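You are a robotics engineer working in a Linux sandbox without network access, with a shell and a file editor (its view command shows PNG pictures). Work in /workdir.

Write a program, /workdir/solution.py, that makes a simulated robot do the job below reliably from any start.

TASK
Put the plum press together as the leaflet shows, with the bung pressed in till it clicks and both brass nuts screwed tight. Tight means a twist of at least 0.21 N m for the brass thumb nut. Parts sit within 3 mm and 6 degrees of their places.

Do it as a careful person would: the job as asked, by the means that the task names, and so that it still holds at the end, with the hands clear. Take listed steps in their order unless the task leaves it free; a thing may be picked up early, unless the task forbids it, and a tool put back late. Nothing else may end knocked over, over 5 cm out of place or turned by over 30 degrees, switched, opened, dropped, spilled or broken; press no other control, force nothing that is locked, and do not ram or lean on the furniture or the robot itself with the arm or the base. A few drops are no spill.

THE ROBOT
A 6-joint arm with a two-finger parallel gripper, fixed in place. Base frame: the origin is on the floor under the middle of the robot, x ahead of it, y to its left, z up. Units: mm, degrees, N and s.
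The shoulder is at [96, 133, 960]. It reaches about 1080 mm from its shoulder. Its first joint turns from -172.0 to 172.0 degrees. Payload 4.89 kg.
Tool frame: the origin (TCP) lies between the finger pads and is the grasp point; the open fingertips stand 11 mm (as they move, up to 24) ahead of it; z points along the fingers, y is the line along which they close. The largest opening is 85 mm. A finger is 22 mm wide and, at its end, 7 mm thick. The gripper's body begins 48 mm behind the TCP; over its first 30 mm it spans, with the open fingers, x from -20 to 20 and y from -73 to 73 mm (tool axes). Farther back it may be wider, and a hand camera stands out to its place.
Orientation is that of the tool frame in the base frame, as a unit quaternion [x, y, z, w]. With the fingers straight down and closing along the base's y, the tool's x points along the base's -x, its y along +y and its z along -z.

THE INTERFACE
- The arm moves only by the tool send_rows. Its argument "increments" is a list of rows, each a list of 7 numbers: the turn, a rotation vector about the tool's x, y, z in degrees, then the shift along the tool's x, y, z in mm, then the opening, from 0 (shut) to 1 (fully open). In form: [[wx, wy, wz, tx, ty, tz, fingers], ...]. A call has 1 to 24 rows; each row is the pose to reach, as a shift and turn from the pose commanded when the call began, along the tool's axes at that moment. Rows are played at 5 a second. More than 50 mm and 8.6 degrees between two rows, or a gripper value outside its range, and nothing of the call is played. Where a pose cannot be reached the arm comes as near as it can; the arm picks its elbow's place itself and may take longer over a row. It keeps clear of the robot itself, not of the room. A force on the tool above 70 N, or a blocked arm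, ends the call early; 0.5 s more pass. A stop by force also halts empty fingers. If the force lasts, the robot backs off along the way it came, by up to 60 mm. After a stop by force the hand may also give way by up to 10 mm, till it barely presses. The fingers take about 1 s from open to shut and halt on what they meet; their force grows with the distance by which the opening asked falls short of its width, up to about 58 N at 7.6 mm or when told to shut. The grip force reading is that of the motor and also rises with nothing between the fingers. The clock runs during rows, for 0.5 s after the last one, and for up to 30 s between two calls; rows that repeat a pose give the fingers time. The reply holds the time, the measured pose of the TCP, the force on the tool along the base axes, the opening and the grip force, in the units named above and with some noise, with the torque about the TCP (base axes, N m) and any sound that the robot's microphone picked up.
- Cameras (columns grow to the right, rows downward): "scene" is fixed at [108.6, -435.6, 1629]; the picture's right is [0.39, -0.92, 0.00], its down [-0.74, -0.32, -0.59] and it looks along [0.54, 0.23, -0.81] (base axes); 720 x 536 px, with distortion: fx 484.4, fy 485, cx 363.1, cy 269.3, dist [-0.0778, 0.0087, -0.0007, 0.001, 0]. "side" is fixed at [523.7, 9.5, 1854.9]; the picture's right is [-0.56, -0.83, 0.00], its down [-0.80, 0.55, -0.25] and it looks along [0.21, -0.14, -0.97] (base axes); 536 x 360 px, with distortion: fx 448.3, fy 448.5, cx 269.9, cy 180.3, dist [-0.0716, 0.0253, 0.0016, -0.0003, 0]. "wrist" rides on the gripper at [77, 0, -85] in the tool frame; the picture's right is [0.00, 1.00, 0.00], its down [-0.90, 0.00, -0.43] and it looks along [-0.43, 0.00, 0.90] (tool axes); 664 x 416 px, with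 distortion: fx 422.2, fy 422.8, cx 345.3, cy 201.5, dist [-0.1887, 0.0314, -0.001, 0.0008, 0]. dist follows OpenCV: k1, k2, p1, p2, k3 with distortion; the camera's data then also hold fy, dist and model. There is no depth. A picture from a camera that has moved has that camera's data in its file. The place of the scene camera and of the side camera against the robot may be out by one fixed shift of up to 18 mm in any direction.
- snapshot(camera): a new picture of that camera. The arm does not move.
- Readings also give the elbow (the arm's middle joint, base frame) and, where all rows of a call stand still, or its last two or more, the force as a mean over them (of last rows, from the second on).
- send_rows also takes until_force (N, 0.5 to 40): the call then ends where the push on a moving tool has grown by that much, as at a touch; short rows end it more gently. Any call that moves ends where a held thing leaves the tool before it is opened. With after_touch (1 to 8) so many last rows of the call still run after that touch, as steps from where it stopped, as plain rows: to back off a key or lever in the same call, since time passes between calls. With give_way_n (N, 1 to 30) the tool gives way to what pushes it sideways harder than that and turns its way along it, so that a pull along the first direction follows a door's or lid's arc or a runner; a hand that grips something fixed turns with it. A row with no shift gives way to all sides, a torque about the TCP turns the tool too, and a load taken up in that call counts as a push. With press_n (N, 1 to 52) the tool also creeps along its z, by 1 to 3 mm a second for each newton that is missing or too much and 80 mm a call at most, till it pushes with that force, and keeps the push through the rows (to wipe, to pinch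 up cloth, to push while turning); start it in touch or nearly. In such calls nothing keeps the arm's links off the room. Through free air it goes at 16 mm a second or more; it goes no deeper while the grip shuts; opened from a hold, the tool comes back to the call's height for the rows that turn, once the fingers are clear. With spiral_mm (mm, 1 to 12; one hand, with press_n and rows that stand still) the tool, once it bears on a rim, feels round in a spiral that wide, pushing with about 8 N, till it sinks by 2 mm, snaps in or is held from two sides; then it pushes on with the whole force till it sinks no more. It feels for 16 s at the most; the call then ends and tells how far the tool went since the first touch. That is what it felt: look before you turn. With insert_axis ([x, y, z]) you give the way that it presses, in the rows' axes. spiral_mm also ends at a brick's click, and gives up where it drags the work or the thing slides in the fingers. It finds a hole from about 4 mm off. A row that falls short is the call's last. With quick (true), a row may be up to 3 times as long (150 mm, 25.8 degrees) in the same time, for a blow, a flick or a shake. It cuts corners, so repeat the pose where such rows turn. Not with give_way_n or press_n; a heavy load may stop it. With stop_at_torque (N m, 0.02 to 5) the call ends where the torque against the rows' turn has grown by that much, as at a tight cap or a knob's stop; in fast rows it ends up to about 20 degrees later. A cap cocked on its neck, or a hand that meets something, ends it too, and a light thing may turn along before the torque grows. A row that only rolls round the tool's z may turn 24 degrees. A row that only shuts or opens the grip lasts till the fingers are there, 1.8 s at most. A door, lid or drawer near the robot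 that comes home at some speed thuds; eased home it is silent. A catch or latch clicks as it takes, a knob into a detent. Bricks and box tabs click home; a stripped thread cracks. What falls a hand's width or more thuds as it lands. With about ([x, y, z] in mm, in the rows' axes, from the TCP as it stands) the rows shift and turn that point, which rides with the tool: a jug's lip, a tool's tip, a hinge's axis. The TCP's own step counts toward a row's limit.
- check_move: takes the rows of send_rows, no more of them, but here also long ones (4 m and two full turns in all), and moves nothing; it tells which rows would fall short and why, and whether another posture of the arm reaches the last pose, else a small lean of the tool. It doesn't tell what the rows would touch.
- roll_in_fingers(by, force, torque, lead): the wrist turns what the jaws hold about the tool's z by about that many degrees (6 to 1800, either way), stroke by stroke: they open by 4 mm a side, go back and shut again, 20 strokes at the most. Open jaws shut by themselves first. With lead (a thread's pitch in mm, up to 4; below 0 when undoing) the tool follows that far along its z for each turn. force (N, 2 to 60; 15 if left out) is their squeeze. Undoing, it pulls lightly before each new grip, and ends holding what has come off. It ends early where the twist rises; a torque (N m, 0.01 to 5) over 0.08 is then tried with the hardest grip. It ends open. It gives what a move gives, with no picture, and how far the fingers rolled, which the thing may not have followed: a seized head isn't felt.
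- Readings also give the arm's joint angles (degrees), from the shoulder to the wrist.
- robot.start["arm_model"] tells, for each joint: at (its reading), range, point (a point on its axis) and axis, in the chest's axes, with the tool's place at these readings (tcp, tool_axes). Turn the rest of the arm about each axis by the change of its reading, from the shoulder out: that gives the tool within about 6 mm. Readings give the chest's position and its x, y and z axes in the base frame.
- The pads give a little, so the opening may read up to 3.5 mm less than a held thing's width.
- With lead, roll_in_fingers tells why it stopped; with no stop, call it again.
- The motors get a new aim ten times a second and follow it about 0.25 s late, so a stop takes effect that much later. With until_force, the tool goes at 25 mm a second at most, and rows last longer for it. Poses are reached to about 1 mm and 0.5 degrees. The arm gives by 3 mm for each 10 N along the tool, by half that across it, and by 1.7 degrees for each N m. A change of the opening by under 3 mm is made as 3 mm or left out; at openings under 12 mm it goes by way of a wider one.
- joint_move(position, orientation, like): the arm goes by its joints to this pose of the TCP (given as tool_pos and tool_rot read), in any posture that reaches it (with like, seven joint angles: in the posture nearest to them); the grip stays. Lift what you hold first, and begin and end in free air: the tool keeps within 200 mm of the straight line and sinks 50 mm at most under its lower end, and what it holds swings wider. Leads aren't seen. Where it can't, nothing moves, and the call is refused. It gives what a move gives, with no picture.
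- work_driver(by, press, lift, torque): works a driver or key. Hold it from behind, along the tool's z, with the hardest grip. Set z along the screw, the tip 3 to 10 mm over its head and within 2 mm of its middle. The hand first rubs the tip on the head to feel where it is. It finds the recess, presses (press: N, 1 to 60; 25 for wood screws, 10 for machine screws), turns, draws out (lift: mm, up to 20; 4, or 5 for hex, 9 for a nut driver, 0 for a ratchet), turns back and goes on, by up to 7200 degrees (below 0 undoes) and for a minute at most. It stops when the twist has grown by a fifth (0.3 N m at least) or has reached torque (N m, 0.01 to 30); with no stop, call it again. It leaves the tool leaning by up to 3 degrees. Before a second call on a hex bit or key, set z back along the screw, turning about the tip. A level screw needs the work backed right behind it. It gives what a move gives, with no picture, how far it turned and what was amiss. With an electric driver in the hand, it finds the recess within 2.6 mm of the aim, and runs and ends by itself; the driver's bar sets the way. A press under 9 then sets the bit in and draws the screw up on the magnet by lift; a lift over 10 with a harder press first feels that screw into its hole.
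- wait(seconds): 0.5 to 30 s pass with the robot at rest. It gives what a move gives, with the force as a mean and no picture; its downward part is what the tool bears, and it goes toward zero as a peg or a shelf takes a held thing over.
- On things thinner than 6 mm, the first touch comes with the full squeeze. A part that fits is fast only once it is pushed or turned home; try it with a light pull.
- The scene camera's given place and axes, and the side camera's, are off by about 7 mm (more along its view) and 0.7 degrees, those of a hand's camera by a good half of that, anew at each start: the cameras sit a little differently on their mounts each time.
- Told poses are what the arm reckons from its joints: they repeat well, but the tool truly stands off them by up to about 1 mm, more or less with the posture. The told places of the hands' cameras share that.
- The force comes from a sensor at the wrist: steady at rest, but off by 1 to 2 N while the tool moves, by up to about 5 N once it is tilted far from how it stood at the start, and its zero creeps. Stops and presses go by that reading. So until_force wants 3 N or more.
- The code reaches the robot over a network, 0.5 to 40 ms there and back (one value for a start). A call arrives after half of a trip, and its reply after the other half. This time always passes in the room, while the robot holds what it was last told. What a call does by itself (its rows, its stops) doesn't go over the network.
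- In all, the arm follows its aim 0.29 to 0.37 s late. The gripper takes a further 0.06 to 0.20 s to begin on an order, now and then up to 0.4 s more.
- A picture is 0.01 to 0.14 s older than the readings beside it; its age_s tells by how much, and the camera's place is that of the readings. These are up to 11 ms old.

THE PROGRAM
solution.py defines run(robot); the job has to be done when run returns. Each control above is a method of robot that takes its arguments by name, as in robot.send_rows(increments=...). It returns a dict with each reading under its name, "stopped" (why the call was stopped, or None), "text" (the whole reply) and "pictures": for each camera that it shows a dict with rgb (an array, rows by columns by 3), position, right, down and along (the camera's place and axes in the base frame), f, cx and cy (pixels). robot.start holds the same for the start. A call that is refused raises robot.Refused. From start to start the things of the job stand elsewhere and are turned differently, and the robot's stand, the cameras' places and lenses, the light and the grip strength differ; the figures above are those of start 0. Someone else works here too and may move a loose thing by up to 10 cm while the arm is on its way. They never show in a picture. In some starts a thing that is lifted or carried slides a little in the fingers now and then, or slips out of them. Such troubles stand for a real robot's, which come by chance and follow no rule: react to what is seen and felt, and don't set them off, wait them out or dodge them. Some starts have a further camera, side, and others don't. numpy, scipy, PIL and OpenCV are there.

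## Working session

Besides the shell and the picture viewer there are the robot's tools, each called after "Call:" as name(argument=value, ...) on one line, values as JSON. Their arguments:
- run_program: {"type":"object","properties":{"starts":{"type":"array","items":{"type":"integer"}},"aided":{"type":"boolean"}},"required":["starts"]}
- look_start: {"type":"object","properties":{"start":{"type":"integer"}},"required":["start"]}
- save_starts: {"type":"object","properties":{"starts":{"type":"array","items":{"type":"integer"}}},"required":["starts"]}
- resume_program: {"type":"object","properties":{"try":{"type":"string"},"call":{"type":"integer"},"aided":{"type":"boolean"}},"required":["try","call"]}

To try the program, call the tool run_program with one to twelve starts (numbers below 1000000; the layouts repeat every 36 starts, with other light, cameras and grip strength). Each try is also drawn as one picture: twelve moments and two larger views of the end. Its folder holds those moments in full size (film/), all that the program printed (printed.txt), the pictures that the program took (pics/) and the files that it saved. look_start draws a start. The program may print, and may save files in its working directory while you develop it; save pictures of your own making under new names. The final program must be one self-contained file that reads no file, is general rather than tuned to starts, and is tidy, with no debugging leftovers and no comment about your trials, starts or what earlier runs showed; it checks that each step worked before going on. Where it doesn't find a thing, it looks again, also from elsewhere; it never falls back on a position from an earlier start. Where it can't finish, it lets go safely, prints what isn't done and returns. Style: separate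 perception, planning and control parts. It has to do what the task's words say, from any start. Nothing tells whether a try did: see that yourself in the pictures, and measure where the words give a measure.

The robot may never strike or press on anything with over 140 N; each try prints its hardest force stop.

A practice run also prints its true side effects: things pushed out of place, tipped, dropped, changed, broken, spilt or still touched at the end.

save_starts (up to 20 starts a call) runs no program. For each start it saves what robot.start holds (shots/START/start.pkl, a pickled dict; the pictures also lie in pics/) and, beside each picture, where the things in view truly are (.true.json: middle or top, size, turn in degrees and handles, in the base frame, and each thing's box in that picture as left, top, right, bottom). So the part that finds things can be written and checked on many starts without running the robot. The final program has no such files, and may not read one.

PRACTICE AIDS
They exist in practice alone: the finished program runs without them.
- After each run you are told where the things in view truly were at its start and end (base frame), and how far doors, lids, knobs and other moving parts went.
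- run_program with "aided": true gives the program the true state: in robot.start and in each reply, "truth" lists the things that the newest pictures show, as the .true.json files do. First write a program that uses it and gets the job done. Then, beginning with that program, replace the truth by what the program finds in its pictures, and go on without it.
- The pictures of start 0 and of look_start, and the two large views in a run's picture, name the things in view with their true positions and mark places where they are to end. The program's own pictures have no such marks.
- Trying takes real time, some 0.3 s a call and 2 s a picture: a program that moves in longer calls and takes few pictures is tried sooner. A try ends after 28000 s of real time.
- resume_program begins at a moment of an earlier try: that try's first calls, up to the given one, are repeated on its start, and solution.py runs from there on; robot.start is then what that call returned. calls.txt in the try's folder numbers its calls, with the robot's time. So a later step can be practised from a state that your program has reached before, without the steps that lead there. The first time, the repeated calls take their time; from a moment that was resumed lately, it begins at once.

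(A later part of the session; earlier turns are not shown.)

```bash
cd /workdir; cat src/30* src/40*
```

```text
# ======================================================================
# Perception: pictures, and fitting a shape's edges to them
# ======================================================================


GRADIENT_UNIT = np.float32(1e-4)


class View:
    """One picture with its lens and the pose of its camera (x right, y down, z along)."""

    def __init__(self, picture, camera=None):
        self.rgb = np.ascontiguousarray(picture["rgb"])
        self.told = pose(picture["position"], Rotation.from_matrix(
            np.column_stack([picture["right"], picture["down"], picture["along"]])).as_matrix())
        self.camera = self.told if camera is None else camera
        self.focal = np.array([picture["f"], picture.get("fy", picture["f"])])
        self.centre = np.array([picture["cx"], picture["cy"]])
        self.dist = np.array(picture.get("dist", np.zeros(5)), float)
        self.size = np.array(self.rgb.shape[1::-1])
        self.tool, self.spread = None, {}
        self.hidden = np.zeros(self.rgb.shape[:2], np.uint8)

    def ride(self, tool, mount, width):
        """Take this as the wrist camera's picture, with the fingers in it."""
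        self.tool, self.camera = tool, tool @ mount
        for low, high in gripper_boxes(width)[:12]:
            corners = np.stack(np.meshgrid(*np.linspace(low, high, 3).T), -1).reshape(-1, 3)
            outline = cv2.convexHull(np.round(self.project(apply(tool, corners))).astype(np.int32))
            cv2.fillConvexPoly(self.hidden, outline, 1)
        self.hidden = cv2.dilate(self.hidden, np.ones((5, 5), np.uint8))

    def hide(self, shape):
        """Leave out the pixels that this shape takes up."""
        for triangle in np.round(self.project(shape.triangles)).astype(np.int32):
            cv2.fillConvexPoly(self.hidden, triangle, 1)

    @property
    def eye(self):
        return self.camera[:3, 3]

    def project(self, points):
        local = (np.asarray(points, float) - self.eye) @ self.camera[:3, :3]
        x, y = np.moveaxis(np.clip(local[..., :2] / np.maximum(local[..., 2:], 1.0), -1.3, 1.3), -1, 0)
        k1, k2, p1, p2, k3 = self.dist
        r2 = x * x + y * y
        radial = 1 + r2 * (k1 + r2 * (k2 + r2 * k3))
        return self.centre + self.focal * np.stack([x * radial + 2 * p1 * x * y + p2 * (r2 + 2 * x * x),
                                                    y * radial + p1 * (r2 + 2 * y * y) + 2 * p2 * x * y], -1)

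    def rays(self, pixels):
        matrix = np.array([[self.focal[0], 0, self.centre[0]], [0, self.focal[1], self.centre[1]], [0, 0, 1]])
        flat = cv2.undistortPoints(np.asarray(pixels, float).reshape(-1, 1, 2), matrix, self.dist)[:, 0]
        return unit(np.column_stack([flat, np.ones(len(flat))])) @ self.camera[:3, :3].T

    def on_level(self, pixels, z):
        rays = self.rays(pixels)
        return self.eye + rays * ((z - self.eye[2]) / np.minimum(rays[:, 2], -1e-3))[:, None]

    def shows(self, pixels, margin=3):
        """Which pixels lie in the picture and clear of the robot's own fingers."""
        inside = np.all((pixels > margin) & (pixels < self.size - 1 - margin), axis=-1)
        column, row = np.moveaxis(np.clip(pixels, 0, self.size - 1).astype(int), -1, 0)
        return inside & (self.hidden[row, column] == 0)

    @cached_property
    def gradients(self):
        """Column and row gradients of brightness and of two colour contrasts, even in light and shade."""
        tone = np.log(self.rgb.astype(np.float32) + 40.0)
        light = cv2.GaussianBlur(tone.mean(axis=2), (0, 0), 0.7)
        colour = cv2.GaussianBlur(np.dstack([tone[..., 0] - tone[..., 1], tone[..., 1] - tone[..., 2]]), (0, 0), 1.0)
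        planes = np.dstack([light, 1.2 * colour])
        return [(cv2.Scharr(planes, cv2.CV_32F, dx, dy) / (32 * GRADIENT_UNIT)).astype(np.int16) for dx, dy in ((1, 0), (0, 1))]

    @cached_property
    def grain(self):
        """The size of a gradient that is mere noise."""
        return float(np.percentile(np.linalg.norm(self.gradients[0][::3, ::3], axis=2), 40)) * GRADIENT_UNIT + 0.001

    @cached_property
    def edge_maps(self):
        """For each of eight directions, how strong an edge runs by each pixel."""
        gx, gy = (g * GRADIENT_UNIT for g in self.gradients)
        maps = []
        for c, s, _ in np.float32([heading(22.5 * k) for k in range(8)]):
            across, along = np.linalg.norm(gx * c + gy * s, axis=2), np.linalg.norm(gx * s - gy * c, axis=2)
            clear = np.maximum(across - 1.5 * along - self.grain, 0)
            maps.append(np.round(127 * clear / (clear + 4 * self.grain + 0.03)))
        return np.array(maps, np.uint8)

    def spread_edges(self, tolerance):
        """The edge maps, smeared over this many pixels and with even clutter taken out."""
        if tolerance not in self.spread:
            patch = cv2.getStructuringElement(cv2.MORPH_ELLIPSE, (2 * tolerance - 1,) * 2)
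            near = [cv2.GaussianBlur(cv2.dilate(m, patch), (0, 0), tolerance / 2) for m in self.edge_maps]
            self.spread = {tolerance: np.array([m - 0.5 * cv2.blur(m, (8 * tolerance,) * 2) for m in near], np.int8)}
        return self.spread[tolerance]

    @cached_property
    def tints(self):
        """Loose masks of the kit's colours."""
        tone = np.log(cv2.GaussianBlur(self.rgb, (0, 0), 1.0).astype(np.float32) + 8.0)
        rosy, warm, light = tone[..., 0] - tone[..., 1], tone[..., 1] - tone[..., 2], tone.mean(axis=2)
        light = light - np.percentile(light[self.hidden == 0], 70)
        around = cv2.medianBlur(np.ascontiguousarray(self.rgb[..., 0]), 101)
        glare = (self.rgb[..., 1] > 245) & (around < 235)
        return {"red": (rosy > 0.6) & (warm < 0.6 * rosy),
                "brass": (warm > 0.62) & (rosy < 0.5 * warm + 0.05) | glare,
                "beech": (rosy > 0.2) & (rosy < 0.7) & (warm > 0.3) & (warm < 1.1),
                "black": (tone[..., 0] < np.log(around + 8.0) - 0.3) & (rosy + warm < 0.55),
                "walnut": (light < -0.1) & (rosy > 0.05) & (rosy < 0.5) & (warm > 0.1),
                "paper": (light > -0.6) & (np.abs(rosy) < 0.25) & (np.abs(warm) < 0.25),
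                "steel": np.ones(light.shape, bool)}

    def tinted(self, tint, points, radius=0):
        """For each point: 1 if the picture has that colour there or within radius pixels, 0 if not, nan if unseen."""
        mask = cv2.dilate(self.tints[tint].astype(np.uint8), np.ones((2 * radius + 1,) * 2, np.uint8))
        pixels = self.project(points)
        column, row = np.clip(np.round(pixels), 0, self.size - 1).astype(int).T
        return np.where(self.shows(pixels), mask[row, column], np.nan)


def sample(image, pixels):
    pixels = np.asarray(pixels, np.float32)
    return cv2.remap(image, pixels[..., 0], pixels[..., 1], cv2.INTER_LINEAR, borderMode=cv2.BORDER_REPLICATE)


def blocked(points, eye, triangles):
    """Which points have one of the triangles between them and the eye."""
    if not len(triangles) or not len(points):
        return np.zeros(len(points), bool)
    a, b, c = np.moveaxis(triangles - eye, 1, 0)
    volume = np.sum(a * np.cross(b, c), axis=1)
    front = volume < -1e-6
    a, b, c, volume = a[front], b[front], c[front], volume[front, None]
    sides = np.float32([(np.cross(p, q) / volume).T for p, q in ((b, c), (c, a), (a, b))])
    hits = []
    for rays in np.array_split(np.float32(points - eye), len(points) // 200 + 1):
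        u, v, w = rays @ sides
        hits.append(np.any((u >= 0) & (v >= 0) & (w >= 0) & (u + v + w > 1.004), axis=1))
    return np.concatenate(hits)


def outline(shape, eye, spacing):
    """Points on the shape's edges as seen from the eye, this angle apart, with their directions and outsides."""
    a, b, n1, n2 = np.moveaxis(shape.edges, 1, 0)
    toward = unit(eye - (a + b) / 2)
    f1, f2 = np.sum(n1 * toward, axis=1), np.sum(n2 * toward, axis=1)
    crease = (np.sum(n1 * n2, axis=1) < 0.5) & (np.maximum(f1, f2) > 0.05)
    index = np.flatnonzero(crease | (f1 * f2 < 0))
    lengths = np.linalg.norm(unit(a[index] - eye) - unit(b[index] - eye), axis=1)
    ends = np.concatenate([[0], np.cumsum(lengths)])
    marks = np.arange(spacing / 2, ends[-1], spacing)
    which = np.searchsorted(ends, marks) - 1
    share, index = (marks - ends[which]) / lengths[which], index[which]
    points = a[index] + share[:, None] * (b - a)[index]
    lifted = points + 0.3 * unit(n1 + n2)[index]
    keep = ~blocked(lifted, eye, shape.triangles)
    return points[keep], unit(b - a)[index[keep]], lifted[keep]


def visible_edges(shape, T, view, cover=None, spacing=3.0):
    """Points (in the shape's frame) on the edges that the view should show, with their directions."""
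    points, directions, lifted = outline(shape, apply(inverse(T), view.eye), spacing / view.focal[0])
    keep = view.shows(view.project(apply(T, points)))
    if cover is not None:
        keep[keep] = ~blocked(apply(T, lifted[keep]), view.eye, cover.triangles)
    return points[keep], directions[keep]


def edge_frames(view, points, directions):
    """Pixels of edge points (base frame), and the edges' normals in the picture."""
    pixels = view.project(points)
    along = unit(view.project(points + 0.1 * directions) - pixels)
    return pixels, np.stack([-along[..., 1], along[..., 0]], -1)


def edge_profiles(view, pixels, normals, offsets):
    """How strongly an edge of the right direction shows at these offsets along the normals."""
    along = np.stack([normals[:, 1], -normals[:, 0]], -1)
    spots = pixels[:, None] + offsets[None, :, None] * normals[:, None]
    gx, gy = (sum(sample(g, spots + k * along[:, None]) * GRADIENT_UNIT for k in (-1.2, 0, 1.2)) / 3 for g in view.gradients)
    nx, ny = normals[:, 0, None, None], normals[:, 1, None, None]
    return np.linalg.norm(gx * nx + gy * ny, axis=2), np.linalg.norm(gx * ny - gy * nx, axis=2)


def find_edges(view, pixels, normals, reach):
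    """For each point, the offset (pixels) to the likeliest edge within reach, and a weight from 0 to 1."""
    step = 0.5 if reach < 6 else 1.0
    offsets = np.arange(-np.ceil(reach + 1), np.ceil(reach + 1) + 0.01, step)
    across, along = edge_profiles(view, pixels, normals, offsets)
    inner = across[:, 1:-1]
    clear = np.maximum(inner - 1.5 * along[:, 1:-1] - view.grain, 0)
    weight = clear / (clear + 4 * view.grain + 0.01) * ((inner >= across[:, :-2]) & (inner > across[:, 2:]))
    best = np.argmax(weight * np.exp(-1.0 * (offsets[1:-1] / reach) ** 2), axis=1)
    rows = np.arange(len(best))
    low, top, high = (across[rows, best + k] for k in range(3))
    fine = 0.5 * (low - high) / np.minimum(low - 2 * top + high, -1e-9)
    return offsets[best + 1] + step * np.clip(fine, -0.5, 0.5), weight[rows, best]


@dataclass
class Match:
    """Model edge points, how their pixels move with them, and how far off the picture's edges lie."""
    points: np.ndarray
    slopes: np.ndarray
    offsets: np.ndarray
    weights: np.ndarray

    def levers(self, T):
        """How the pixels move with a twist of the points in the frame T."""
        slopes = self.slopes @ T[:3, :3]
        return np.hstack([slopes, np.radians(np.cross(apply(inverse(T), self.points), slopes))])


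def match_edges(points, directions, T, view, reach):
    points, directions = apply(T, points), directions @ T[:3, :3].T
    if not len(points):
        return Match(points, points, np.zeros(0), np.zeros(0))
    pixels, normals = edge_frames(view, points, directions)
    slopes = np.column_stack([np.sum((view.project(points + 0.1 * axis) - pixels) * normals, axis=1) / 0.1
                              for axis in np.eye(3)])
    return Match(points, slopes, *find_edges(view, pixels, normals, reach))


def robust_step(levers, offsets, weights, reach, slack, so_far):
    """The step that brings most points onto their edges. slack is each unknown's spread; 0 holds it."""
    stiffness = 1.0 / np.maximum(slack, 1e-5) ** 2
    step = np.zeros(len(stiffness))
    for scale in (0.7, 0.5, 0.35, 0.3, 0.3):
        w = weights / (1 + ((offsets - levers @ step) / (scale * reach)) ** 2) ** 2
        step = np.linalg.solve(levers.T @ (levers * w[:, None]) + np.diag(stiffness),
                               levers.T @ (w * offsets) - stiffness * so_far)
    return step


@dataclass
class Fit:
    pose: np.ndarray
    score: float
    count: int

    @property
    def merit(self):
        return self.score * self.count / (self.count + 60)


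def fit(shape, guess, views, slack, cover=None, reaches=(8, 5, 3, 2, 1.5), spacing=3.0):
    """Move the shape from the guess till its edges lie on those of the pictures.

    slack is how far it may be off along (mm) and about (degrees) its own axes. The score is the share
    of its visible edges that the pictures confirm.
    """
    T, so_far, slack = guess, np.zeros(6), np.asarray(slack, float)
    edges, edges_at, score, count = None, None, 0.0, 0
    for reach in reaches:
        if edges is None or max(gap(T, edges_at)) > 1.5:
            edges, edges_at = [visible_edges(shape, T, view, cover, spacing) for view in views], T
        matches = [match_edges(*seen, T, view, reach) for seen, view in zip(edges, views)]
        levers = np.concatenate([m.levers(T) for m in matches])
        offsets, weights = (np.concatenate([getattr(m, name) for m in matches]) for name in ("offsets", "weights"))
        count = len(offsets)
        if count < 8:
            return Fit(T, 0.0, count)
        step = robust_step(levers, offsets, weights, reach, slack, so_far)
        T, so_far = T @ twist(step), so_far + step
        score = float(np.mean(weights * np.exp(-(1.5 * (offsets - levers @ step) / reach) ** 2)))
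    return Fit(T, score, count)


def refit(shape, T, views, about, slack, cover=None, reaches=(9, 6, 4, 2.5)):
    """A fit whose slack is given along and about the axes of another frame."""
    local = inverse(about) @ T
    found = fit(shape.at(local), about, views, slack, cover, reaches)
    return Fit(found.pose @ local, found.score, found.count)


def calibrate(shape, guess, views, mount, reaches):
    """Find the pose of a level thing and the wrist camera's mount together, from views all round."""
    T = guess
    slack = np.concatenate([[30, 30, 30, 0, 0, 10], [8, 8, 8, 1, 1, 1], np.full(3 * len(views), 0.05)])
    so_far = np.zeros(len(slack))
    for reach in reaches:
        levers, offsets, weights = [], [], []
        for k, view in enumerate(views):
            own = slice(12 + 3 * k, 15 + 3 * k)
            view.camera = moved(view.tool, so_far[own]) @ mount
            match = match_edges(*visible_edges(shape, T, view), T, view, reach)
            block = np.zeros((len(match.points), len(slack)))
            block[:, :6], block[:, 6:12], block[:, own] = match.levers(T), -match.levers(view.camera), -match.slopes
            levers.append(block)
            offsets.append(match.offsets)
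            weights.append(match.weights)
        levers, offsets, weights = map(np.concatenate, (levers, offsets, weights))
        step = robust_step(levers, offsets, weights, reach, slack, so_far)
        T, mount, so_far = T @ twist(step[:6]), mount @ twist(step[6:12]), so_far + step
    for view in views:
        view.camera = view.tool @ mount
    score = float(np.mean(weights * np.exp(-(offsets - levers @ step) ** 2)))
    return Fit(T, score, len(offsets)), mount


def colour_match(shape, tint, T, views, cover):
    """How well the patch of a colour agrees with the shape's silhouette, from 0 to 1."""
    middle, triangles = apply(T, shape.middle), apply(T, shape.triangles)
    grid = disc((0, 0), 1.4 * shape.radius, shape.radius / 7)
    both, either = 0.0, 20.0
    for view in views:
        points = apply(frame(middle, middle - view.eye, view.camera[:3, 0]), np.column_stack([grid, np.zeros(len(grid))]))
        coloured = view.tinted(tint, points)
        seen = np.isfinite(coloured) & ~blocked(points, view.eye, cover.triangles if cover else ())
        inside = blocked(2 * points[seen] - view.eye, view.eye, triangles)
        both += np.sum(inside & (coloured[seen] > 0))
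        either += np.sum(inside | (coloured[seen] > 0))
    return both / either


@lru_cache(maxsize=None)
def sparse_outline(shape, direction):
    """A few dozen edge points of the shape as seen from this rounded direction."""
    points, directions, _ = outline(shape, shape.middle + 420 * unit(direction), shape.radius / 12000)
    chosen = np.unique(np.linspace(0, len(points) - 1, 56).astype(int))
    return points[chosen], directions[chosen]


def edge_support(shape, rotation, places, views, tolerance):
    """How well the pictures' edges fit the shape, turned so, at each of these nearby places."""
    total, count = np.zeros(len(places)), np.full(len(places), 25.0)
    T = pose(places.mean(axis=0), rotation)
    for view in views:
        toward = unit(apply(inverse(T), view.eye) - shape.middle)
        points, directions = (p @ rotation.T for p in sparse_outline(shape, tuple(np.round(toward * 6))))
        normals = edge_frames(view, points + T[:3, 3], directions)[1]
        bins = np.round(np.degrees(np.arctan2(normals[:, 1], normals[:, 0])) / 22.5).astype(int) % 8
        pixels = view.project(places[:, None] + points)
        column, row = np.moveaxis(np.clip(np.round(pixels), 0, view.size - 1).astype(int), -1, 0)
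        shown = view.shows(pixels)
        total += np.sum(view.spread_edges(tolerance)[bins, row, column] * shown, axis=1)
        count += shown.sum(axis=1)
    return total / count


def search(shape, spots, rotations, views, ground, tolerance, keep):
    """The likeliest poses of the shape, lying on the ground with its middle over one of the spots."""
    found = []
    tiles = np.unique(np.floor(spots / 110), axis=0, return_inverse=True)[1].ravel()
    for tile in np.unique(tiles):
        middles = spots[tiles == tile]
        near = [view for view in views if view.shows(view.project([*middles.mean(axis=0), ground(middles[0])]), -120)]
        for rotation in rotations:
            origins = middles - (rotation @ shape.middle)[:2]
            feet = shape.feet @ rotation.T
            places = np.column_stack([origins, np.max(ground(origins[:, None] + feet[:, :2]) - feet[:, 2], axis=1)])
            scores = edge_support(shape, rotation, places, near, tolerance)
            found += [(scores[k], pose(places[k], rotation)) for k in np.argsort(-scores)[:3]]
    best = []
    for _, T in sorted(found, key=lambda item: -item[0])[:40 * keep]:
        alike = [B for B in best if np.linalg.norm(apply(B, shape.middle) - apply(T, shape.middle)) < 12]
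        if len(alike) < 4 and all(gap(B, T)[1] > 20 for B in alike):
            best.append(T)
    return best[:keep]
# ======================================================================
# Perception: the things on the table
# ======================================================================


@dataclass(eq=False)
class Thing:
    kind: Kind
    pose: np.ndarray
    fitted: bool = False

    @property
    def middle(self):
        return apply(self.pose, self.kind.shape.middle)

    @property
    def marks(self):
        return apply(self.pose, self.kind.shape.feet)


def rotations(kind, lies, step):
    """The kind's rotations at these attitudes, so close that its points move by about step mm between them."""
    found = []
    for pitch, roll in lies:
        R = turn(EY, pitch) @ turn(EX, roll)
        span = kind.period if pitch == roll == 0 else 360
        arm = kind.shape.radius * (1 if kind.period else np.sin(np.radians(pitch)))
        count = max(1, int(np.radians(span) * arm / step))
        found += [(turn(UP, span * k / count) @ R)[:3, :3] for k in range(count)]
    return found


def levelled(kind, T):
    """The same pose of a round thing, with its y axis level."""
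    return T if kind.period or not 2 < tilt_of(T) < 178 else frame(T[:3, 3], T[:3, 2], -UP)


class Scene:
    """All that has been found, and the ground that it stands on."""

    def __init__(self):
        self.things = []

    @property
    def pan(self):
        return self.all(Pan)[0]

    def all(self, *kinds):
        return [thing for thing in self.things if thing.kind in kinds]

    def add(self, kind, T):
        self.things.append(Thing(kind, levelled(kind, T)))
        return self.things[-1]

    def assembly(self):
        """The pan with what is fitted to it, in the pan's frame."""
        parts = [thing.kind.shape.at(inverse(self.pan.pose) @ thing.pose) for thing in self.things if thing.fitted]
        return join([PAN] + parts)

    def move_pan(self, T):
        motion, self.pan.pose = T @ inverse(self.pan.pose), T
        for thing in self.things:
            if thing.fitted:
                thing.pose = motion @ thing.pose

    def check_pan(self, views, guess, reaches=(9, 6, 4, 2.5)):
        others = [thing.kind.shape.at(thing.pose) for thing in self.things if not thing.fitted and thing.kind is not Pan]
        return fit(self.assembly(), guess, views, (3, 3, 0, 0, 0, 2), join(others) if others else None, reaches, 4.0)

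    def ground(self, xy):
        height = np.full(np.shape(xy)[:-1], TABLE)
        for board in self.all(Rack, Tray):
            local = (xy - board.pose[:2, 3]) @ board.pose[:2, :2]
            height[np.all(np.abs(local) < board.kind.shape.triangles.max(axis=(0, 1))[:2], axis=-1)] = TABLE + BOARD_TOP
        return height

    def cover(self, place, radius, but=None):
        """The shapes round a place that may hide what is there."""
        near = [thing.kind.shape.at(raised(thing.pose, -1.2)) for thing in self.things if thing is not but
                and np.linalg.norm((thing.middle - place)[:2]) < radius + thing.kind.shape.radius + 120]
        return join(near) if near else None

    def is_taken(self, kind, T):
        """Whether something else has been found in that very place."""
        points = apply(T, kind.shape.sketch)
        near = [apply(thing.pose, thing.kind.shape.cloud) for thing in self.things
                if np.linalg.norm(thing.middle - points.mean(axis=0)) < thing.kind.shape.radius + kind.shape.radius]
        near = np.concatenate([np.zeros((1, 3)), *near])
        near = near[near[:, 2] > self.ground(near[:, :2]) + 2]
        return len(near) > 0 and np.mean(cKDTree(near, balanced_tree=False).query(points)[0] < 3) > 0.45

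    def candidates(self, kind, views, spots, step, lies, guesses=(), keep=12):
        """Fits of the kind round the guesses and those of the spots that have its colour, the best first."""
        shape = kind.shape
        marks = np.column_stack([spots, self.ground(spots) + min(shape.middle[2], 20) + 8])
        scale = np.mean([view.focal[0] / np.linalg.norm(view.eye - marks.mean(axis=0)) for view in views])
        shown = np.array([view.tinted(kind.tint, marks, int(scale * min(0.5 * shape.radius, 25))) for view in views])
        spots = spots[np.nansum(shown, axis=0) > 0.45 * np.isfinite(shown).sum(axis=0)]
        tolerance = int(max(3, round(0.62 * step * scale)))
        starts = search(shape, spots, rotations(kind, lies, 1.3 * step), views, self.ground, tolerance, keep)
        slack = (10, 10, 0, 0, 0, 10) if len(lies) == 1 else (5, 5, 5, 15, 15, 15 if kind.period else 0)
        reaches = (2.5 * tolerance, 1.6 * tolerance, tolerance, 3, 2, max(1.5, scale))
        fits = []
        for T in [*guesses, *starts]:
            cover = self.cover(T[:3, 3], shape.radius)
            fits.append(fit(shape, T, views, slack, cover, reaches, 3 + shape.radius / 80))
            if kind in (Nut, Bung):
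                fits[-1].score *= 0.3 + colour_match(shape, kind.tint, fits[-1].pose, views, cover)
        return sorted(fits, key=lambda found: -found.merit)

    def loaded_board(self, kind, views):
        """The best fit of a board, with what it carries, beside the pan."""
        spots = disc(self.pan.middle, 430, 13)
        for thing in self.all(Pan, Rack, Tray):
            spots = spots[np.linalg.norm(spots - thing.pose[:2, 3], axis=1) > (170 if thing.kind is Pan else 220)]
        shape = join([kind.shape] + [part.shape.at(T) for part, T in BOARD_LOADS[kind]])
        return max((fit(shape, found.pose @ turn(UP, yaw), views, (5, 5, 0, 0, 0, 3), reaches=(5, 3, 2, 1.5), spacing=5)
                    for found in self.candidates(kind, views, spots, 13, kind.rests)[:8]
                    for yaw in range(0, 360, kind.period)), key=lambda found: found.merit, default=Fit(None, 0, 0))

    def check(self, thing, views, slack=(2, 2, 0.2, 0.3, 0.3, 3), cover=None):
        """A fit of a known thing that may have slid a little."""
        covers = [shape for shape in (self.cover(thing.middle, thing.kind.shape.radius, thing), cover) if shape]
        return refit(thing.kind.shape, thing.pose, views, pose(thing.middle), slack, join(covers) if covers else None)


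def held_pose(kind, in_tool, width, view, cover):
    """A fit of a part between the fingers, in the tool frame: it may have slid on the pads, or swung between them."""
    pads = view.tool @ shift(z=finger_reach(width) - 8)
    T = inverse(pads) @ view.tool @ in_tool
    fits = []
    for swing, slide in [(0, 0), (0, 4), (0, 9), *((sign * angle, 0) for angle in (4, 9, 15, 23, 33) for sign in (-1, 1))]:
        start = pads @ turn(EY, swing) @ shift(z=slide) @ T
        fits.append(refit(kind.shape, start, [view], pads, (0.8, 0.3, 0.8, 0.8, 1.2, 1.2), cover, (14, 9, 6, 4, 3)))
    best = max(fits, key=lambda found: found.merit * (1.35 if found is fits[0] else 1))
    return Fit(inverse(view.tool) @ best.pose, best.score, best.count)
```

```bash
cd /workdir; cat src/50* src/55* src/60*
```

```text
# ======================================================================
# Planning: what the arm can reach
# ======================================================================

SHOULDER = np.array([60.0, 0.0, 960.0])
UPPER_ARM, FOREARM, WRIST_OFFSET, WRIST_LINK, HAND_LENGTH = 425.0, 392.0, 134.0, 100.0, 242.0
MAX_STRETCH, MAX_ROLL = 813.0, 168.0


def dot(a, b):
    return np.sum(a * b, axis=-1)


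def wrist_of(position, z):
    """The wrist's middle, the direction of its link, and the normal of the arm's plane."""
    wrist = position - HAND_LENGTH * z
    out = (wrist - SHOULDER) * [1, 1, 0]
    aside = np.minimum(1.0, WRIST_OFFSET / np.linalg.norm(out, axis=-1, keepdims=True))
    left = np.sqrt(1 - aside ** 2) * np.cross(UP, unit(out)) + aside * unit(out)
    return wrist, unit(np.cross(left, z)), left


def posture(T):
    """How far upper arm and forearm stretch for these tool poses, and how far the hand is rolled."""
    x, y, z, position = np.moveaxis(T[..., :3, :], -1, 0)
    wrist, link, left = wrist_of(position, z)
    stretch = np.linalg.norm(wrist + WRIST_LINK * link - WRIST_OFFSET * left - SHOULDER, axis=-1)
    return stretch, np.degrees(np.arctan2(-dot(link, y), dot(link, x)))


def reachable(T):
    stretch, roll = posture(T)
    return (stretch > 260) & (stretch < MAX_STRETCH) & (np.abs(roll) < MAX_ROLL)


def effort(T):
    """A cost for leaning, stretching and rolling the hand; infinite out of reach."""
    stretch, roll = posture(T)
    lean = np.degrees(np.arccos(np.clip(-T[..., 2, 2], -1, 1)))
    cost = (lean / 32) ** 2 + (np.maximum(stretch - 780, 0) / 22) ** 2 + (roll / 200) ** 2
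    return np.where((stretch > 260) & (stretch < MAX_STRETCH) & (np.abs(roll) < MAX_ROLL - 6) & (lean < 68), cost, np.inf)


def within_reach(T):
    """The pose, drawn in toward the shoulder as far as it takes to reach it."""
    inward = unit((SHOULDER - T[:3, 3]) * [1, 1, 0])
    return next((P for P in (moved(T, inward * d) for d in range(0, 300, 10)) if posture(P)[0] < MAX_STRETCH - 5), T)


def rolled(position, z, roll):
    return frame(position, z, wrist_of(np.asarray(position, float), unit(z))[1]) @ turn(UP, roll)


def leg(A, B, step=45.0, swing=8.0):
    """Poses from A to B, the hand rolling the way that its joint allows."""
    roll_a, roll_b = posture(A)[1], posture(B)[1]

    def at(share):
        return rolled(A[:3, 3] + share * (B - A)[:3, 3], A[:3, 2] + share * (B - A)[:3, 2],
                      roll_a + share * (roll_b - roll_a))

    distance, angle = gap(A, B)
    if angle < 15:
        count = max(1, int(np.ceil(max(distance / step, angle / swing))))
        return [between(A, B, k / count) for k in range(1, count + 1)]
    fine = [at(share) for share in np.linspace(0, 1, 13)]
    count = int(np.ceil(max(distance / step, 12.3 * max(gap(a, b)[1] for a, b in zip(fine, fine[1:])) / swing)))
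    return [at(k / count) for k in range(1, count)] + [B]


def pointing_down(position, yaw):
    return frame(position, -UP, heading(yaw))


def looking_at(target, yaw, pitch, distance):
    """The tool pose from which the wrist camera looks at the target along this bearing, pitch below the level."""
    along = heading(yaw) * np.cos(np.radians(pitch)) - UP * np.sin(np.radians(pitch))
    return frame(np.asarray(target, float) - distance * along, along, heading(yaw + 90)) @ inverse(CAMERA_MOUNT)
# ======================================================================
# Planning: keeping clear of things
# ======================================================================

LINK_RADIUS = 52.0
ROUTE_CLEARANCE = 20.0


def box_distance(points, boxes):
    """The least distance of the points from the boxes, up to 30."""
    points = points[np.all((points > boxes[:, 0].min(axis=0) - 30) & (points < boxes[:, 1].max(axis=0) + 30), axis=1)]
    outside = np.maximum(np.maximum(boxes[:, 0] - points[:, None], points[:, None] - boxes[:, 1]), 0)
    return float(np.sqrt(np.min(dot(outside, outside), initial=900)))


def wrist_links(T):
    """The middles of balls that cover the arm's last links."""
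    wrist, link, left = wrist_of(T[:3, 3], T[:3, 2])
    return np.array([wrist + WRIST_LINK * along * link - WRIST_OFFSET * across * left
                     for along, across in ((0, 0), (0.5, 0), (1, 0), (1, 0.5), (1, 1))])


class Room:
    """The table with some things on it, as obstacles."""

    def __init__(self, things):
        self.things = list(things)
        self.coarse = self.tree([apply(thing.pose, thing.kind.shape.sketch) for thing in self.things])

    @staticmethod
    def tree(clouds):
        points = np.concatenate([[[0, 0, TABLE + 2]], *clouds])
        return cKDTree(points[points[:, 2] > TABLE + 1], balanced_tree=False)

    @cached_property
    def fine(self):
        return self.tree([apply(thing.pose, thing.kind.shape.cloud) for thing in self.things if thing.kind is not Leaflet])

    def clearance(self, T, width, load=None):
        """How far the hand, the wrist and the load (points in the tool frame) keep from everything."""
        boxes, links = gripper_boxes(width), wrist_links(T)
        least = min(box_distance(apply(inverse(T), self.coarse.data), boxes) - 2,
                    apply(T, box_corners(boxes))[..., 2].min() - TABLE,
                    min(self.coarse.query(links)[0].min(), links[:, 2].min() - TABLE) - LINK_RADIUS)
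        if load is not None:
            points = apply(T, load)
            least = min(least, self.coarse.query(points, distance_upper_bound=30)[0].min() - 2, points[:, 2].min() - TABLE)
        return least

    def leeway(self, T, width):
        """The same for the hand at work: exact for the fingertips, with a margin for the rest."""
        boxes, links = gripper_boxes(width), wrist_links(T)
        heights = apply(T, box_corners(boxes))[..., 2] - TABLE
        near = self.fine.data[self.fine.query_ball_point(apply(T, [0, 0, 5]), width / 2 + 36)]
        return min(box_distance(apply(inverse(T), near), boxes[:6]), heights[:6].min(), heights[6:].min() - 3,
                   box_distance(apply(inverse(T), self.coarse.data), boxes[6:]) - 3,
                   min(self.coarse.query(links)[0].min(), links[:, 2].min() - TABLE) - LINK_RADIUS - 3)

    def is_free(self, A, B, width, load, need):
        poses = leg(A, B, 18.0)
        return reachable(np.array(poses)).all() and all(self.clearance(T, width, load) > need for T in poses)

    def route(self, A, B, width, load=None):
        """Waypoints from A to B: straight, or up, across and down. None if there is no way."""
        if self.is_free(A, B, width, load, ROUTE_CLEARANCE):
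            return [B]
        out_of_a, into_b = (min(self.clearance(T, width, load) - 3, 6) for T in (A, B))
        for height in np.arange(max(A[2, 3], B[2, 3]), TABLE + 450, 25):
            over_a, over_b = (within_reach(raised(T, height - T[2, 3])) for T in (A, B))
            if (self.is_free(over_a, over_b, width, load, ROUTE_CLEARANCE)
                    and self.is_free(A, over_a, width, load, out_of_a) and self.is_free(over_b, B, width, load, into_b)):
                return [over_a, over_b, B]
        return None

    def rise_over(self, points):
        """How far these points must rise to be above all that stands round them."""
        tops = self.coarse.data[cKDTree(points[:, :2]).query(self.coarse.data[:, :2], distance_upper_bound=25)[0] < 25, 2]
        return float(np.max(tops, initial=TABLE) - points[:, 2].min())


def viewpoints(scene, marks, distance, count, start, but=None, seen_from=()):
    """Tool poses from which the wrist camera sees the marks well, from different sides, none far from the last."""
    target, room = marks.mean(axis=0), Room(scene.things)
    cover = scene.cover(target, 20, but)
    poses = np.array([looking_at(target, yaw, pitch, distance) for yaw in range(0, 360, 20) for pitch in (86, 72, 58, 44, 32)])
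    poses = np.array([T for T in poses[np.isfinite(effort(poses))] if room.clearance(T, MAX_OPENING) > ROUTE_CLEARANCE + 5])
    if not len(poses):
        return []
    eyes = apply_each(poses, CAMERA_MOUNT[:3, 3])
    hidden = [np.mean(blocked(marks, eye, cover.triangles)) if cover else 0.0 for eye in eyes]
    costs, sights = 0.6 * effort(poses) + 4 * np.array(hidden), unit(eyes - target)
    chosen, earlier = [], [unit(eye - target) for eye in seen_from]
    for _ in range(count):
        sameness = sum(3 * np.exp((sights @ sight - 1) / 0.13) for sight in earlier)
        travel = np.abs(posture(poses)[1] - posture((chosen or [start])[-1])[1]) / 200
        best = int(np.argmin(costs + sameness + travel))
        chosen.append(poses[best])
        earlier.append(sights[best])
    return chosen
# ======================================================================
# Planning: how to take a part, and where to set it down to take it anew
# ======================================================================

HOVER = 40.0
REGRASP_COST = 2.5


@dataclass
class Grasps:
    """Tool poses in a part's frame, with the widths held and a cost for weakness."""
    tools: np.ndarray
    widths: np.ndarray
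    costs: np.ndarray

    def __add__(self, other):
        return Grasps(*(np.concatenate([getattr(self, name), getattr(other, name)]) for name in vars(self)))

    def at(self, poses):
        return Grasps(np.concatenate([T @ self.tools for T in poses]),
                      np.tile(self.widths, len(poses)), np.tile(self.costs, len(poses)))


def pinches(centre, half_x, half_z, width, cost=0.0, angles=range(0, 360, 12)):
    """Grasps that close along y on a flat or a line of the part, coming from all round. Angle 0 is from above."""
    spread = np.linspace(-1, 1, 7)
    patch = np.array([(u * half_x, 0, v * half_z) for u in spread for v in spread])
    tools, holds = [], []
    for angle in angles:
        hand = turn(EY, angle + 180)
        x, _, z = apply(inverse(hand), patch).T
        for aside, beyond in product((0, -6, 6), (4.5, 2, 0, -2, -4.5, -7, -10)):
            hold = np.mean(np.clip(np.minimum(12 - np.abs(x - aside), z.max() + beyond - z) / 4, 0, 1))
            tool = pose(centre) @ hand @ shift(aside, 0, z.max() + beyond - finger_reach(width))
            tools += [tool, tool @ turn(UP, 180)]
            holds += [hold - 0.01 * abs(aside)] * 2
    holds = np.array(holds) / max(holds)
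    firm = holds > 0.25
    return Grasps(np.array(tools)[firm], np.full(firm.sum(), width), cost + 4 * (1 - holds[firm]) ** 2)


def spins(step, span=360):
    return [turn(UP, angle) for angle in range(0, span, step)]


STAVE_FLIP = shift(z=STAVE_LENGTH) @ turn(EX, 180)


@lru_cache(maxsize=None)
def grasps_of(kind):
    downward = range(-108, 109, 12)
    if kind is Stave:
        faces = pinches((0, 0, 76), 10, 7, 8.1, angles=range(-96, 97, 6))
        edges = pinches((0, 0, 76), 3, 7, 22.0, 1.0, downward).at([turn(UP, 90)])
        return (faces + edges).at([np.eye(4), STAVE_FLIP])
    if kind is Bung:
        ends = pinches((0, 4.9, 0), 3, 3, 29.8, 1.0, range(0, 360, 30)).at([turn(EX, 90)])
        sides = pinches((0, 0, 12.5), 0, 6, 15.8, angles=range(-140, 141, 10))
        sides.costs += 2.5 * unit(apply_each(sides.tools, CAMERA_MOUNT[:3, 3]))[:, 2] ** 8
        return sides.at(spins(30, 180)) + ends
    if kind is Hoop:
        return pinches((0, 50.4, 12), 8, 4, 17.2, angles=range(-48, 49, 6)).at(spins(15))
    if kind is Piston:
        return pinches((0, 0, 70), 0, 9, 22.0, angles=downward).at(spins(15, 180))
    if kind is Yoke:
        tip = pinches((0, 0, 71.5), 3, 4.5, 7.8, angles=downward)
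        return tip.at([turn(UP, 90)]) + tip + pinches((0, 0, 18), 0, 4, 22.8, 2.0, downward).at([turn(UP, 90)])
    if kind is Handle:
        hub = pinches((0, 0, 2), 0, 4.5, 23.9, angles=range(-48, 49, 12))
        crown = pinches((0, 0, 6.3), 0, 1.5, 23.9, 3.0, [0]).at([turn(UP, 90)])
        grip = pinches((48, 0, 0), 12, 0, 15.2, 1.5, (-20, 0, 20)).at(spins(180))
        faces = pinches((0, 0, 7), 4, 3, 15.6, 1.5, range(-36, 37, 12))
        return ((hub + crown).at([np.eye(4), turn(EX, 180)]) + faces.at([turn(EX, 90), turn(EX, -90)])
                + grip.at([turn(EX, roll) for roll in range(0, 360, 15)]))
    return pinches((0, 0, 2.5), 2.5, 4.5, 28.3, angles=range(0, 360, 15)).at(spins(30, 180))


def seats_of(kind):
    """For each place of the kind in the pan's frame: the poses in which a part may be let go there."""
    if kind is Stave:
        return [[slot_pose(k) @ S @ F for S in spins(180) for F in (np.eye(4), STAVE_FLIP)] for k in range(SLOT_COUNT)]
    if kind is Bung:
        return [[pose(SPOUT_HOLE) @ shift(z=1) @ S for S in spins(15)]]
    if kind is Hoop:
        return [[shift(z=SLOT_FLOOR + STAVE_LENGTH - 14) @ S for S in spins(6)]]
    if kind is Piston:
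        return [[shift(z=SLOT_FLOOR) @ S for S in spins(15)]]
    if kind is Yoke:
        return [[shift(z=POST_SHOULDER) @ S for S in spins(180)]]
    if kind is Handle:
        return [[shift(z=POST_SHOULDER + 69.8) @ S @ F for S in spins(180) for F in (np.eye(4), turn(EX, 180))]]
    return [[shift(side * POST_SPAN, 0, NUT_HOME + NUT_PROUD) @ S for S in spins(15)] for side in (-1, 1)]


def free_spots(scene, room, radius, count=2):
    """Points on the boards with the most room round them, in easy reach."""
    spots = [apply(board.pose, (x, y, BOARD_TOP)) for board in scene.all(Rack, Tray)
             for x, y in product(*(np.arange(min(radius, 45) + 12 - half, half - min(radius, 45) - 11, 10)
                                   for half in board.kind.shape.triangles.max(axis=(0, 1))[:2]))]
    holes = [(rack.pose @ T)[:3, 3] for rack in scene.all(Rack) for T in RACK_SLOTS]
    holes += [(tray.pose @ TRAY_HOLE)[:3, 3] for tray in scene.all(Tray)]
    if not spots:
        return []
    spots = np.array(spots)
    standing = room.coarse.data[room.coarse.data[:, 2] > TABLE + BOARD_TOP + 2]
    free = cKDTree(np.concatenate([standing, holes] if radius < 30 else [standing])[:, :2]).query(spots[:, :2])[0] - radius
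    merit = np.where(free > 6, np.minimum(free, 40), -np.inf) - 0.3 * np.maximum(np.linalg.norm(spots - SHOULDER, axis=1) - 830, 0)
    chosen = []
    while len(chosen) < count and np.isfinite(merit.max()):
        chosen.append(spots[np.argmax(merit)])
        merit[np.linalg.norm(spots - chosen[-1], axis=1) < 70] = -np.inf
    return chosen


def standing_on(shape, spot, R):
    """The pose in which the shape, turned by R, stands with its middle over the spot."""
    T = moved(R, spot - apply(R, shape.middle))
    return raised(T, spot[2] - apply(T, shape.feet)[:, 2].min())


def rests_of(kind, scene, room):
    """Places for setting a part down: pairs of the pose in which it is let go and the one that it then takes."""
    if kind is Stave:
        slots = [rack.pose @ T for rack in scene.all(Rack) for T in RACK_SLOTS]
        empty = [T for T in slots if room.coarse.query(apply(T, STAVE.middle))[0] > 12]
        return [(T @ S @ F,) * 2 for T in empty for S in spins(180) for F in (np.eye(4), STAVE_FLIP)]
    if kind is Yoke:
        return [(tray.pose @ TRAY_YOKE @ S,) * 2 for tray in scene.all(Tray) for S in spins(180)]
    level = (np.eye(4),) * 2
    ways = {Bung: [(turn(EY, 94.5),) * 2], Nut: [level, (turn(EY, 90),) * 2],
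            Handle: [(turn(EX, roll),) * 2 for roll in range(0, 360, 90)]
            + [(turn(EX, roll + lean), turn(EX, roll)) for roll in (0, 180) for lean in (-44, 44)]}
    return [tuple(standing_on(kind.shape, spot, S @ R) for R in way)
            for spot in free_spots(scene, room, np.linalg.norm(kind.shape.feet[:, :2], axis=1).max())
            for S in spins(30) for way in ways.get(kind, [level])]


@dataclass
class Access:
    """How the open hand comes to a grasp or leaves it: its opening, and the direction away."""
    cost: float
    opening: float = 0.0
    away: np.ndarray = None


def access(room, part, T, width):
    """The best way of the hand to the tool pose T round a part (its points in the tool frame)."""
    lift = (0, 10, 22, HOVER)
    if not all(room.leeway(raised(T, height), width) > 0.6 for height in lift):
        return Access(np.inf)
    best = Access(np.inf)
    for play, away in product((5.0, 2.5), (-T[:3, 2], UP)):
        opening, least = width + 2 * play, 4.0
        for distance in lift:
            own = box_distance(part - distance * away @ T[:3, :3], gripper_boxes(opening))
            least = min(least, room.leeway(moved(T, distance * away), opening), own + 2.5 if own > 0.4 else 0)
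            if least < 0.6:
                break
        cost = 1.5 * (1 - least / 4) ** 2 + (0.5 if play < 5 else 0)
        if least >= 0.6 and cost < best.cost and reachable(moved(T, HOVER * away)):
            best = Access(cost, opening, away)
        if best.cost < 0.5:
            break
    return best


@dataclass
class Move:
    """Take a part by this grasp, and bring it to the target: one of the seats, or a rest on the way there."""
    grasp: np.ndarray
    width: float
    taking: Access
    target: np.ndarray
    leaving: Access
    outcome: np.ndarray
    seat: int = None


def rough_costs(scene, T, grasps):
    """For each grasp of a part in this pose, the cost of the hand's pose, with no regard to obstacles."""
    tools = T @ grasps.tools
    lowest = (tools[:, 2, 3] + tools[:, 2, 2] * finger_reach(grasps.widths)
              - 11 * np.abs(tools[:, 2, 0]) - (grasps.widths / 2 + 9.7) * np.abs(tools[:, 2, 1]))
    possible = (lowest > scene.ground(disc(T[:3, 3], 30, 30)).min() + 0.5) & (tools[:, 2, 2] < -0.3)
    costs = np.full(len(tools), np.inf, np.float32)
    costs[possible] = np.maximum(effort(tools[possible]), effort(raised(tools[possible], HOVER)))
    return costs


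def cheapest_chain(costs, weakness, rest_count):
    """The (grasp, station) pairs of the cheapest way from station 0 to a seat, by two rests at most.

    The stations are the part's pose, the rests as let go, the rests as they then lie, and the seats.
    """
    taking, (letting_go, lying, seating) = costs[:, 0], np.split(costs[:, 1:], [rest_count, 2 * rest_count], axis=1)
    to_seat = seating.min(axis=1) + 1.5 * weakness
    ahead, levels = to_seat, []
    for _ in range(2 if rest_count else 0):
        from_rest = lying + (weakness + ahead)[:, None]
        by_rest = letting_go + from_rest.min(axis=0) + REGRASP_COST
        levels.append((by_rest, from_rest))
        ahead = np.minimum(to_seat, by_rest.min(axis=1))
    grasp = int(np.argmin(taking + weakness + ahead))
    if not np.isfinite(taking[grasp] + ahead[grasp]):
        return None
    chain = [(grasp, 0)]
    for by_rest, from_rest in reversed(levels):
        rest = int(np.argmin(by_rest[grasp]))
        if to_seat[grasp] <= by_rest[grasp, rest]:
            break
        chain += [(grasp, 1 + rest), (int(np.argmin(from_rest[:, rest])), 1 + rest_count + rest)]
        grasp = chain[-1][0]
    return chain + [(grasp, 1 + 2 * rest_count + int(np.argmin(seating[grasp])))]


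def plan_move(scene, thing, seats, shunned=(), held=None):
    """The first move of the best way to bring the thing to one of the seats, or None.

    shunned are tool poses that have failed. held is the grasp and the width of a part that is in the hand already.
    """
    kind, room = thing.kind, Room(other for other in scene.things if other is not thing)
    rests = rests_of(kind, scene, room)
    stations = [thing.pose] + [rest[0] for rest in rests] + [rest[1] for rest in rests] + list(seats)
    grasps = grasps_of(kind)
    if held:
        grasps = grasps + Grasps(held[0][None], np.array([held[1]]), np.zeros(1))
    costs = np.column_stack([rough_costs(scene, T, grasps) for T in stations])
    for T in shunned:
        tools = thing.pose @ grasps.tools
        unlike = np.linalg.norm(tools[:, :3, 3] - T[:3, 3], axis=1) / 8 + np.abs(tools - T)[:, :3, :3].max(axis=(1, 2)) / 0.4
        costs[:, 0] += 2 * np.exp(-unlike)
    checked = {}
    if held:
        costs[:-1, 0], costs[-1, 0] = np.inf, 0
        checked[len(costs) - 1, 0] = Access(0.0)
    while chain := cheapest_chain(costs, grasps.costs, len(rests)):
        for grasp, station in chain:
            if (grasp, station) not in checked:
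                part = apply(inverse(grasps.tools[grasp]), kind.shape.cloud)
                checked[grasp, station] = access(room, part, stations[station] @ grasps.tools[grasp], grasps.widths[grasp])
                costs[grasp, station] += checked[grasp, station].cost
                break
        else:
            grasp, station = chain[1]
            final = len(chain) == 2
            return Move(grasps.tools[grasp], grasps.widths[grasp], checked[chain[0]], stations[station], checked[chain[1]],
                        stations[station if final else station + len(rests)], station - 1 - 2 * len(rests) if final else None)
    return None
```

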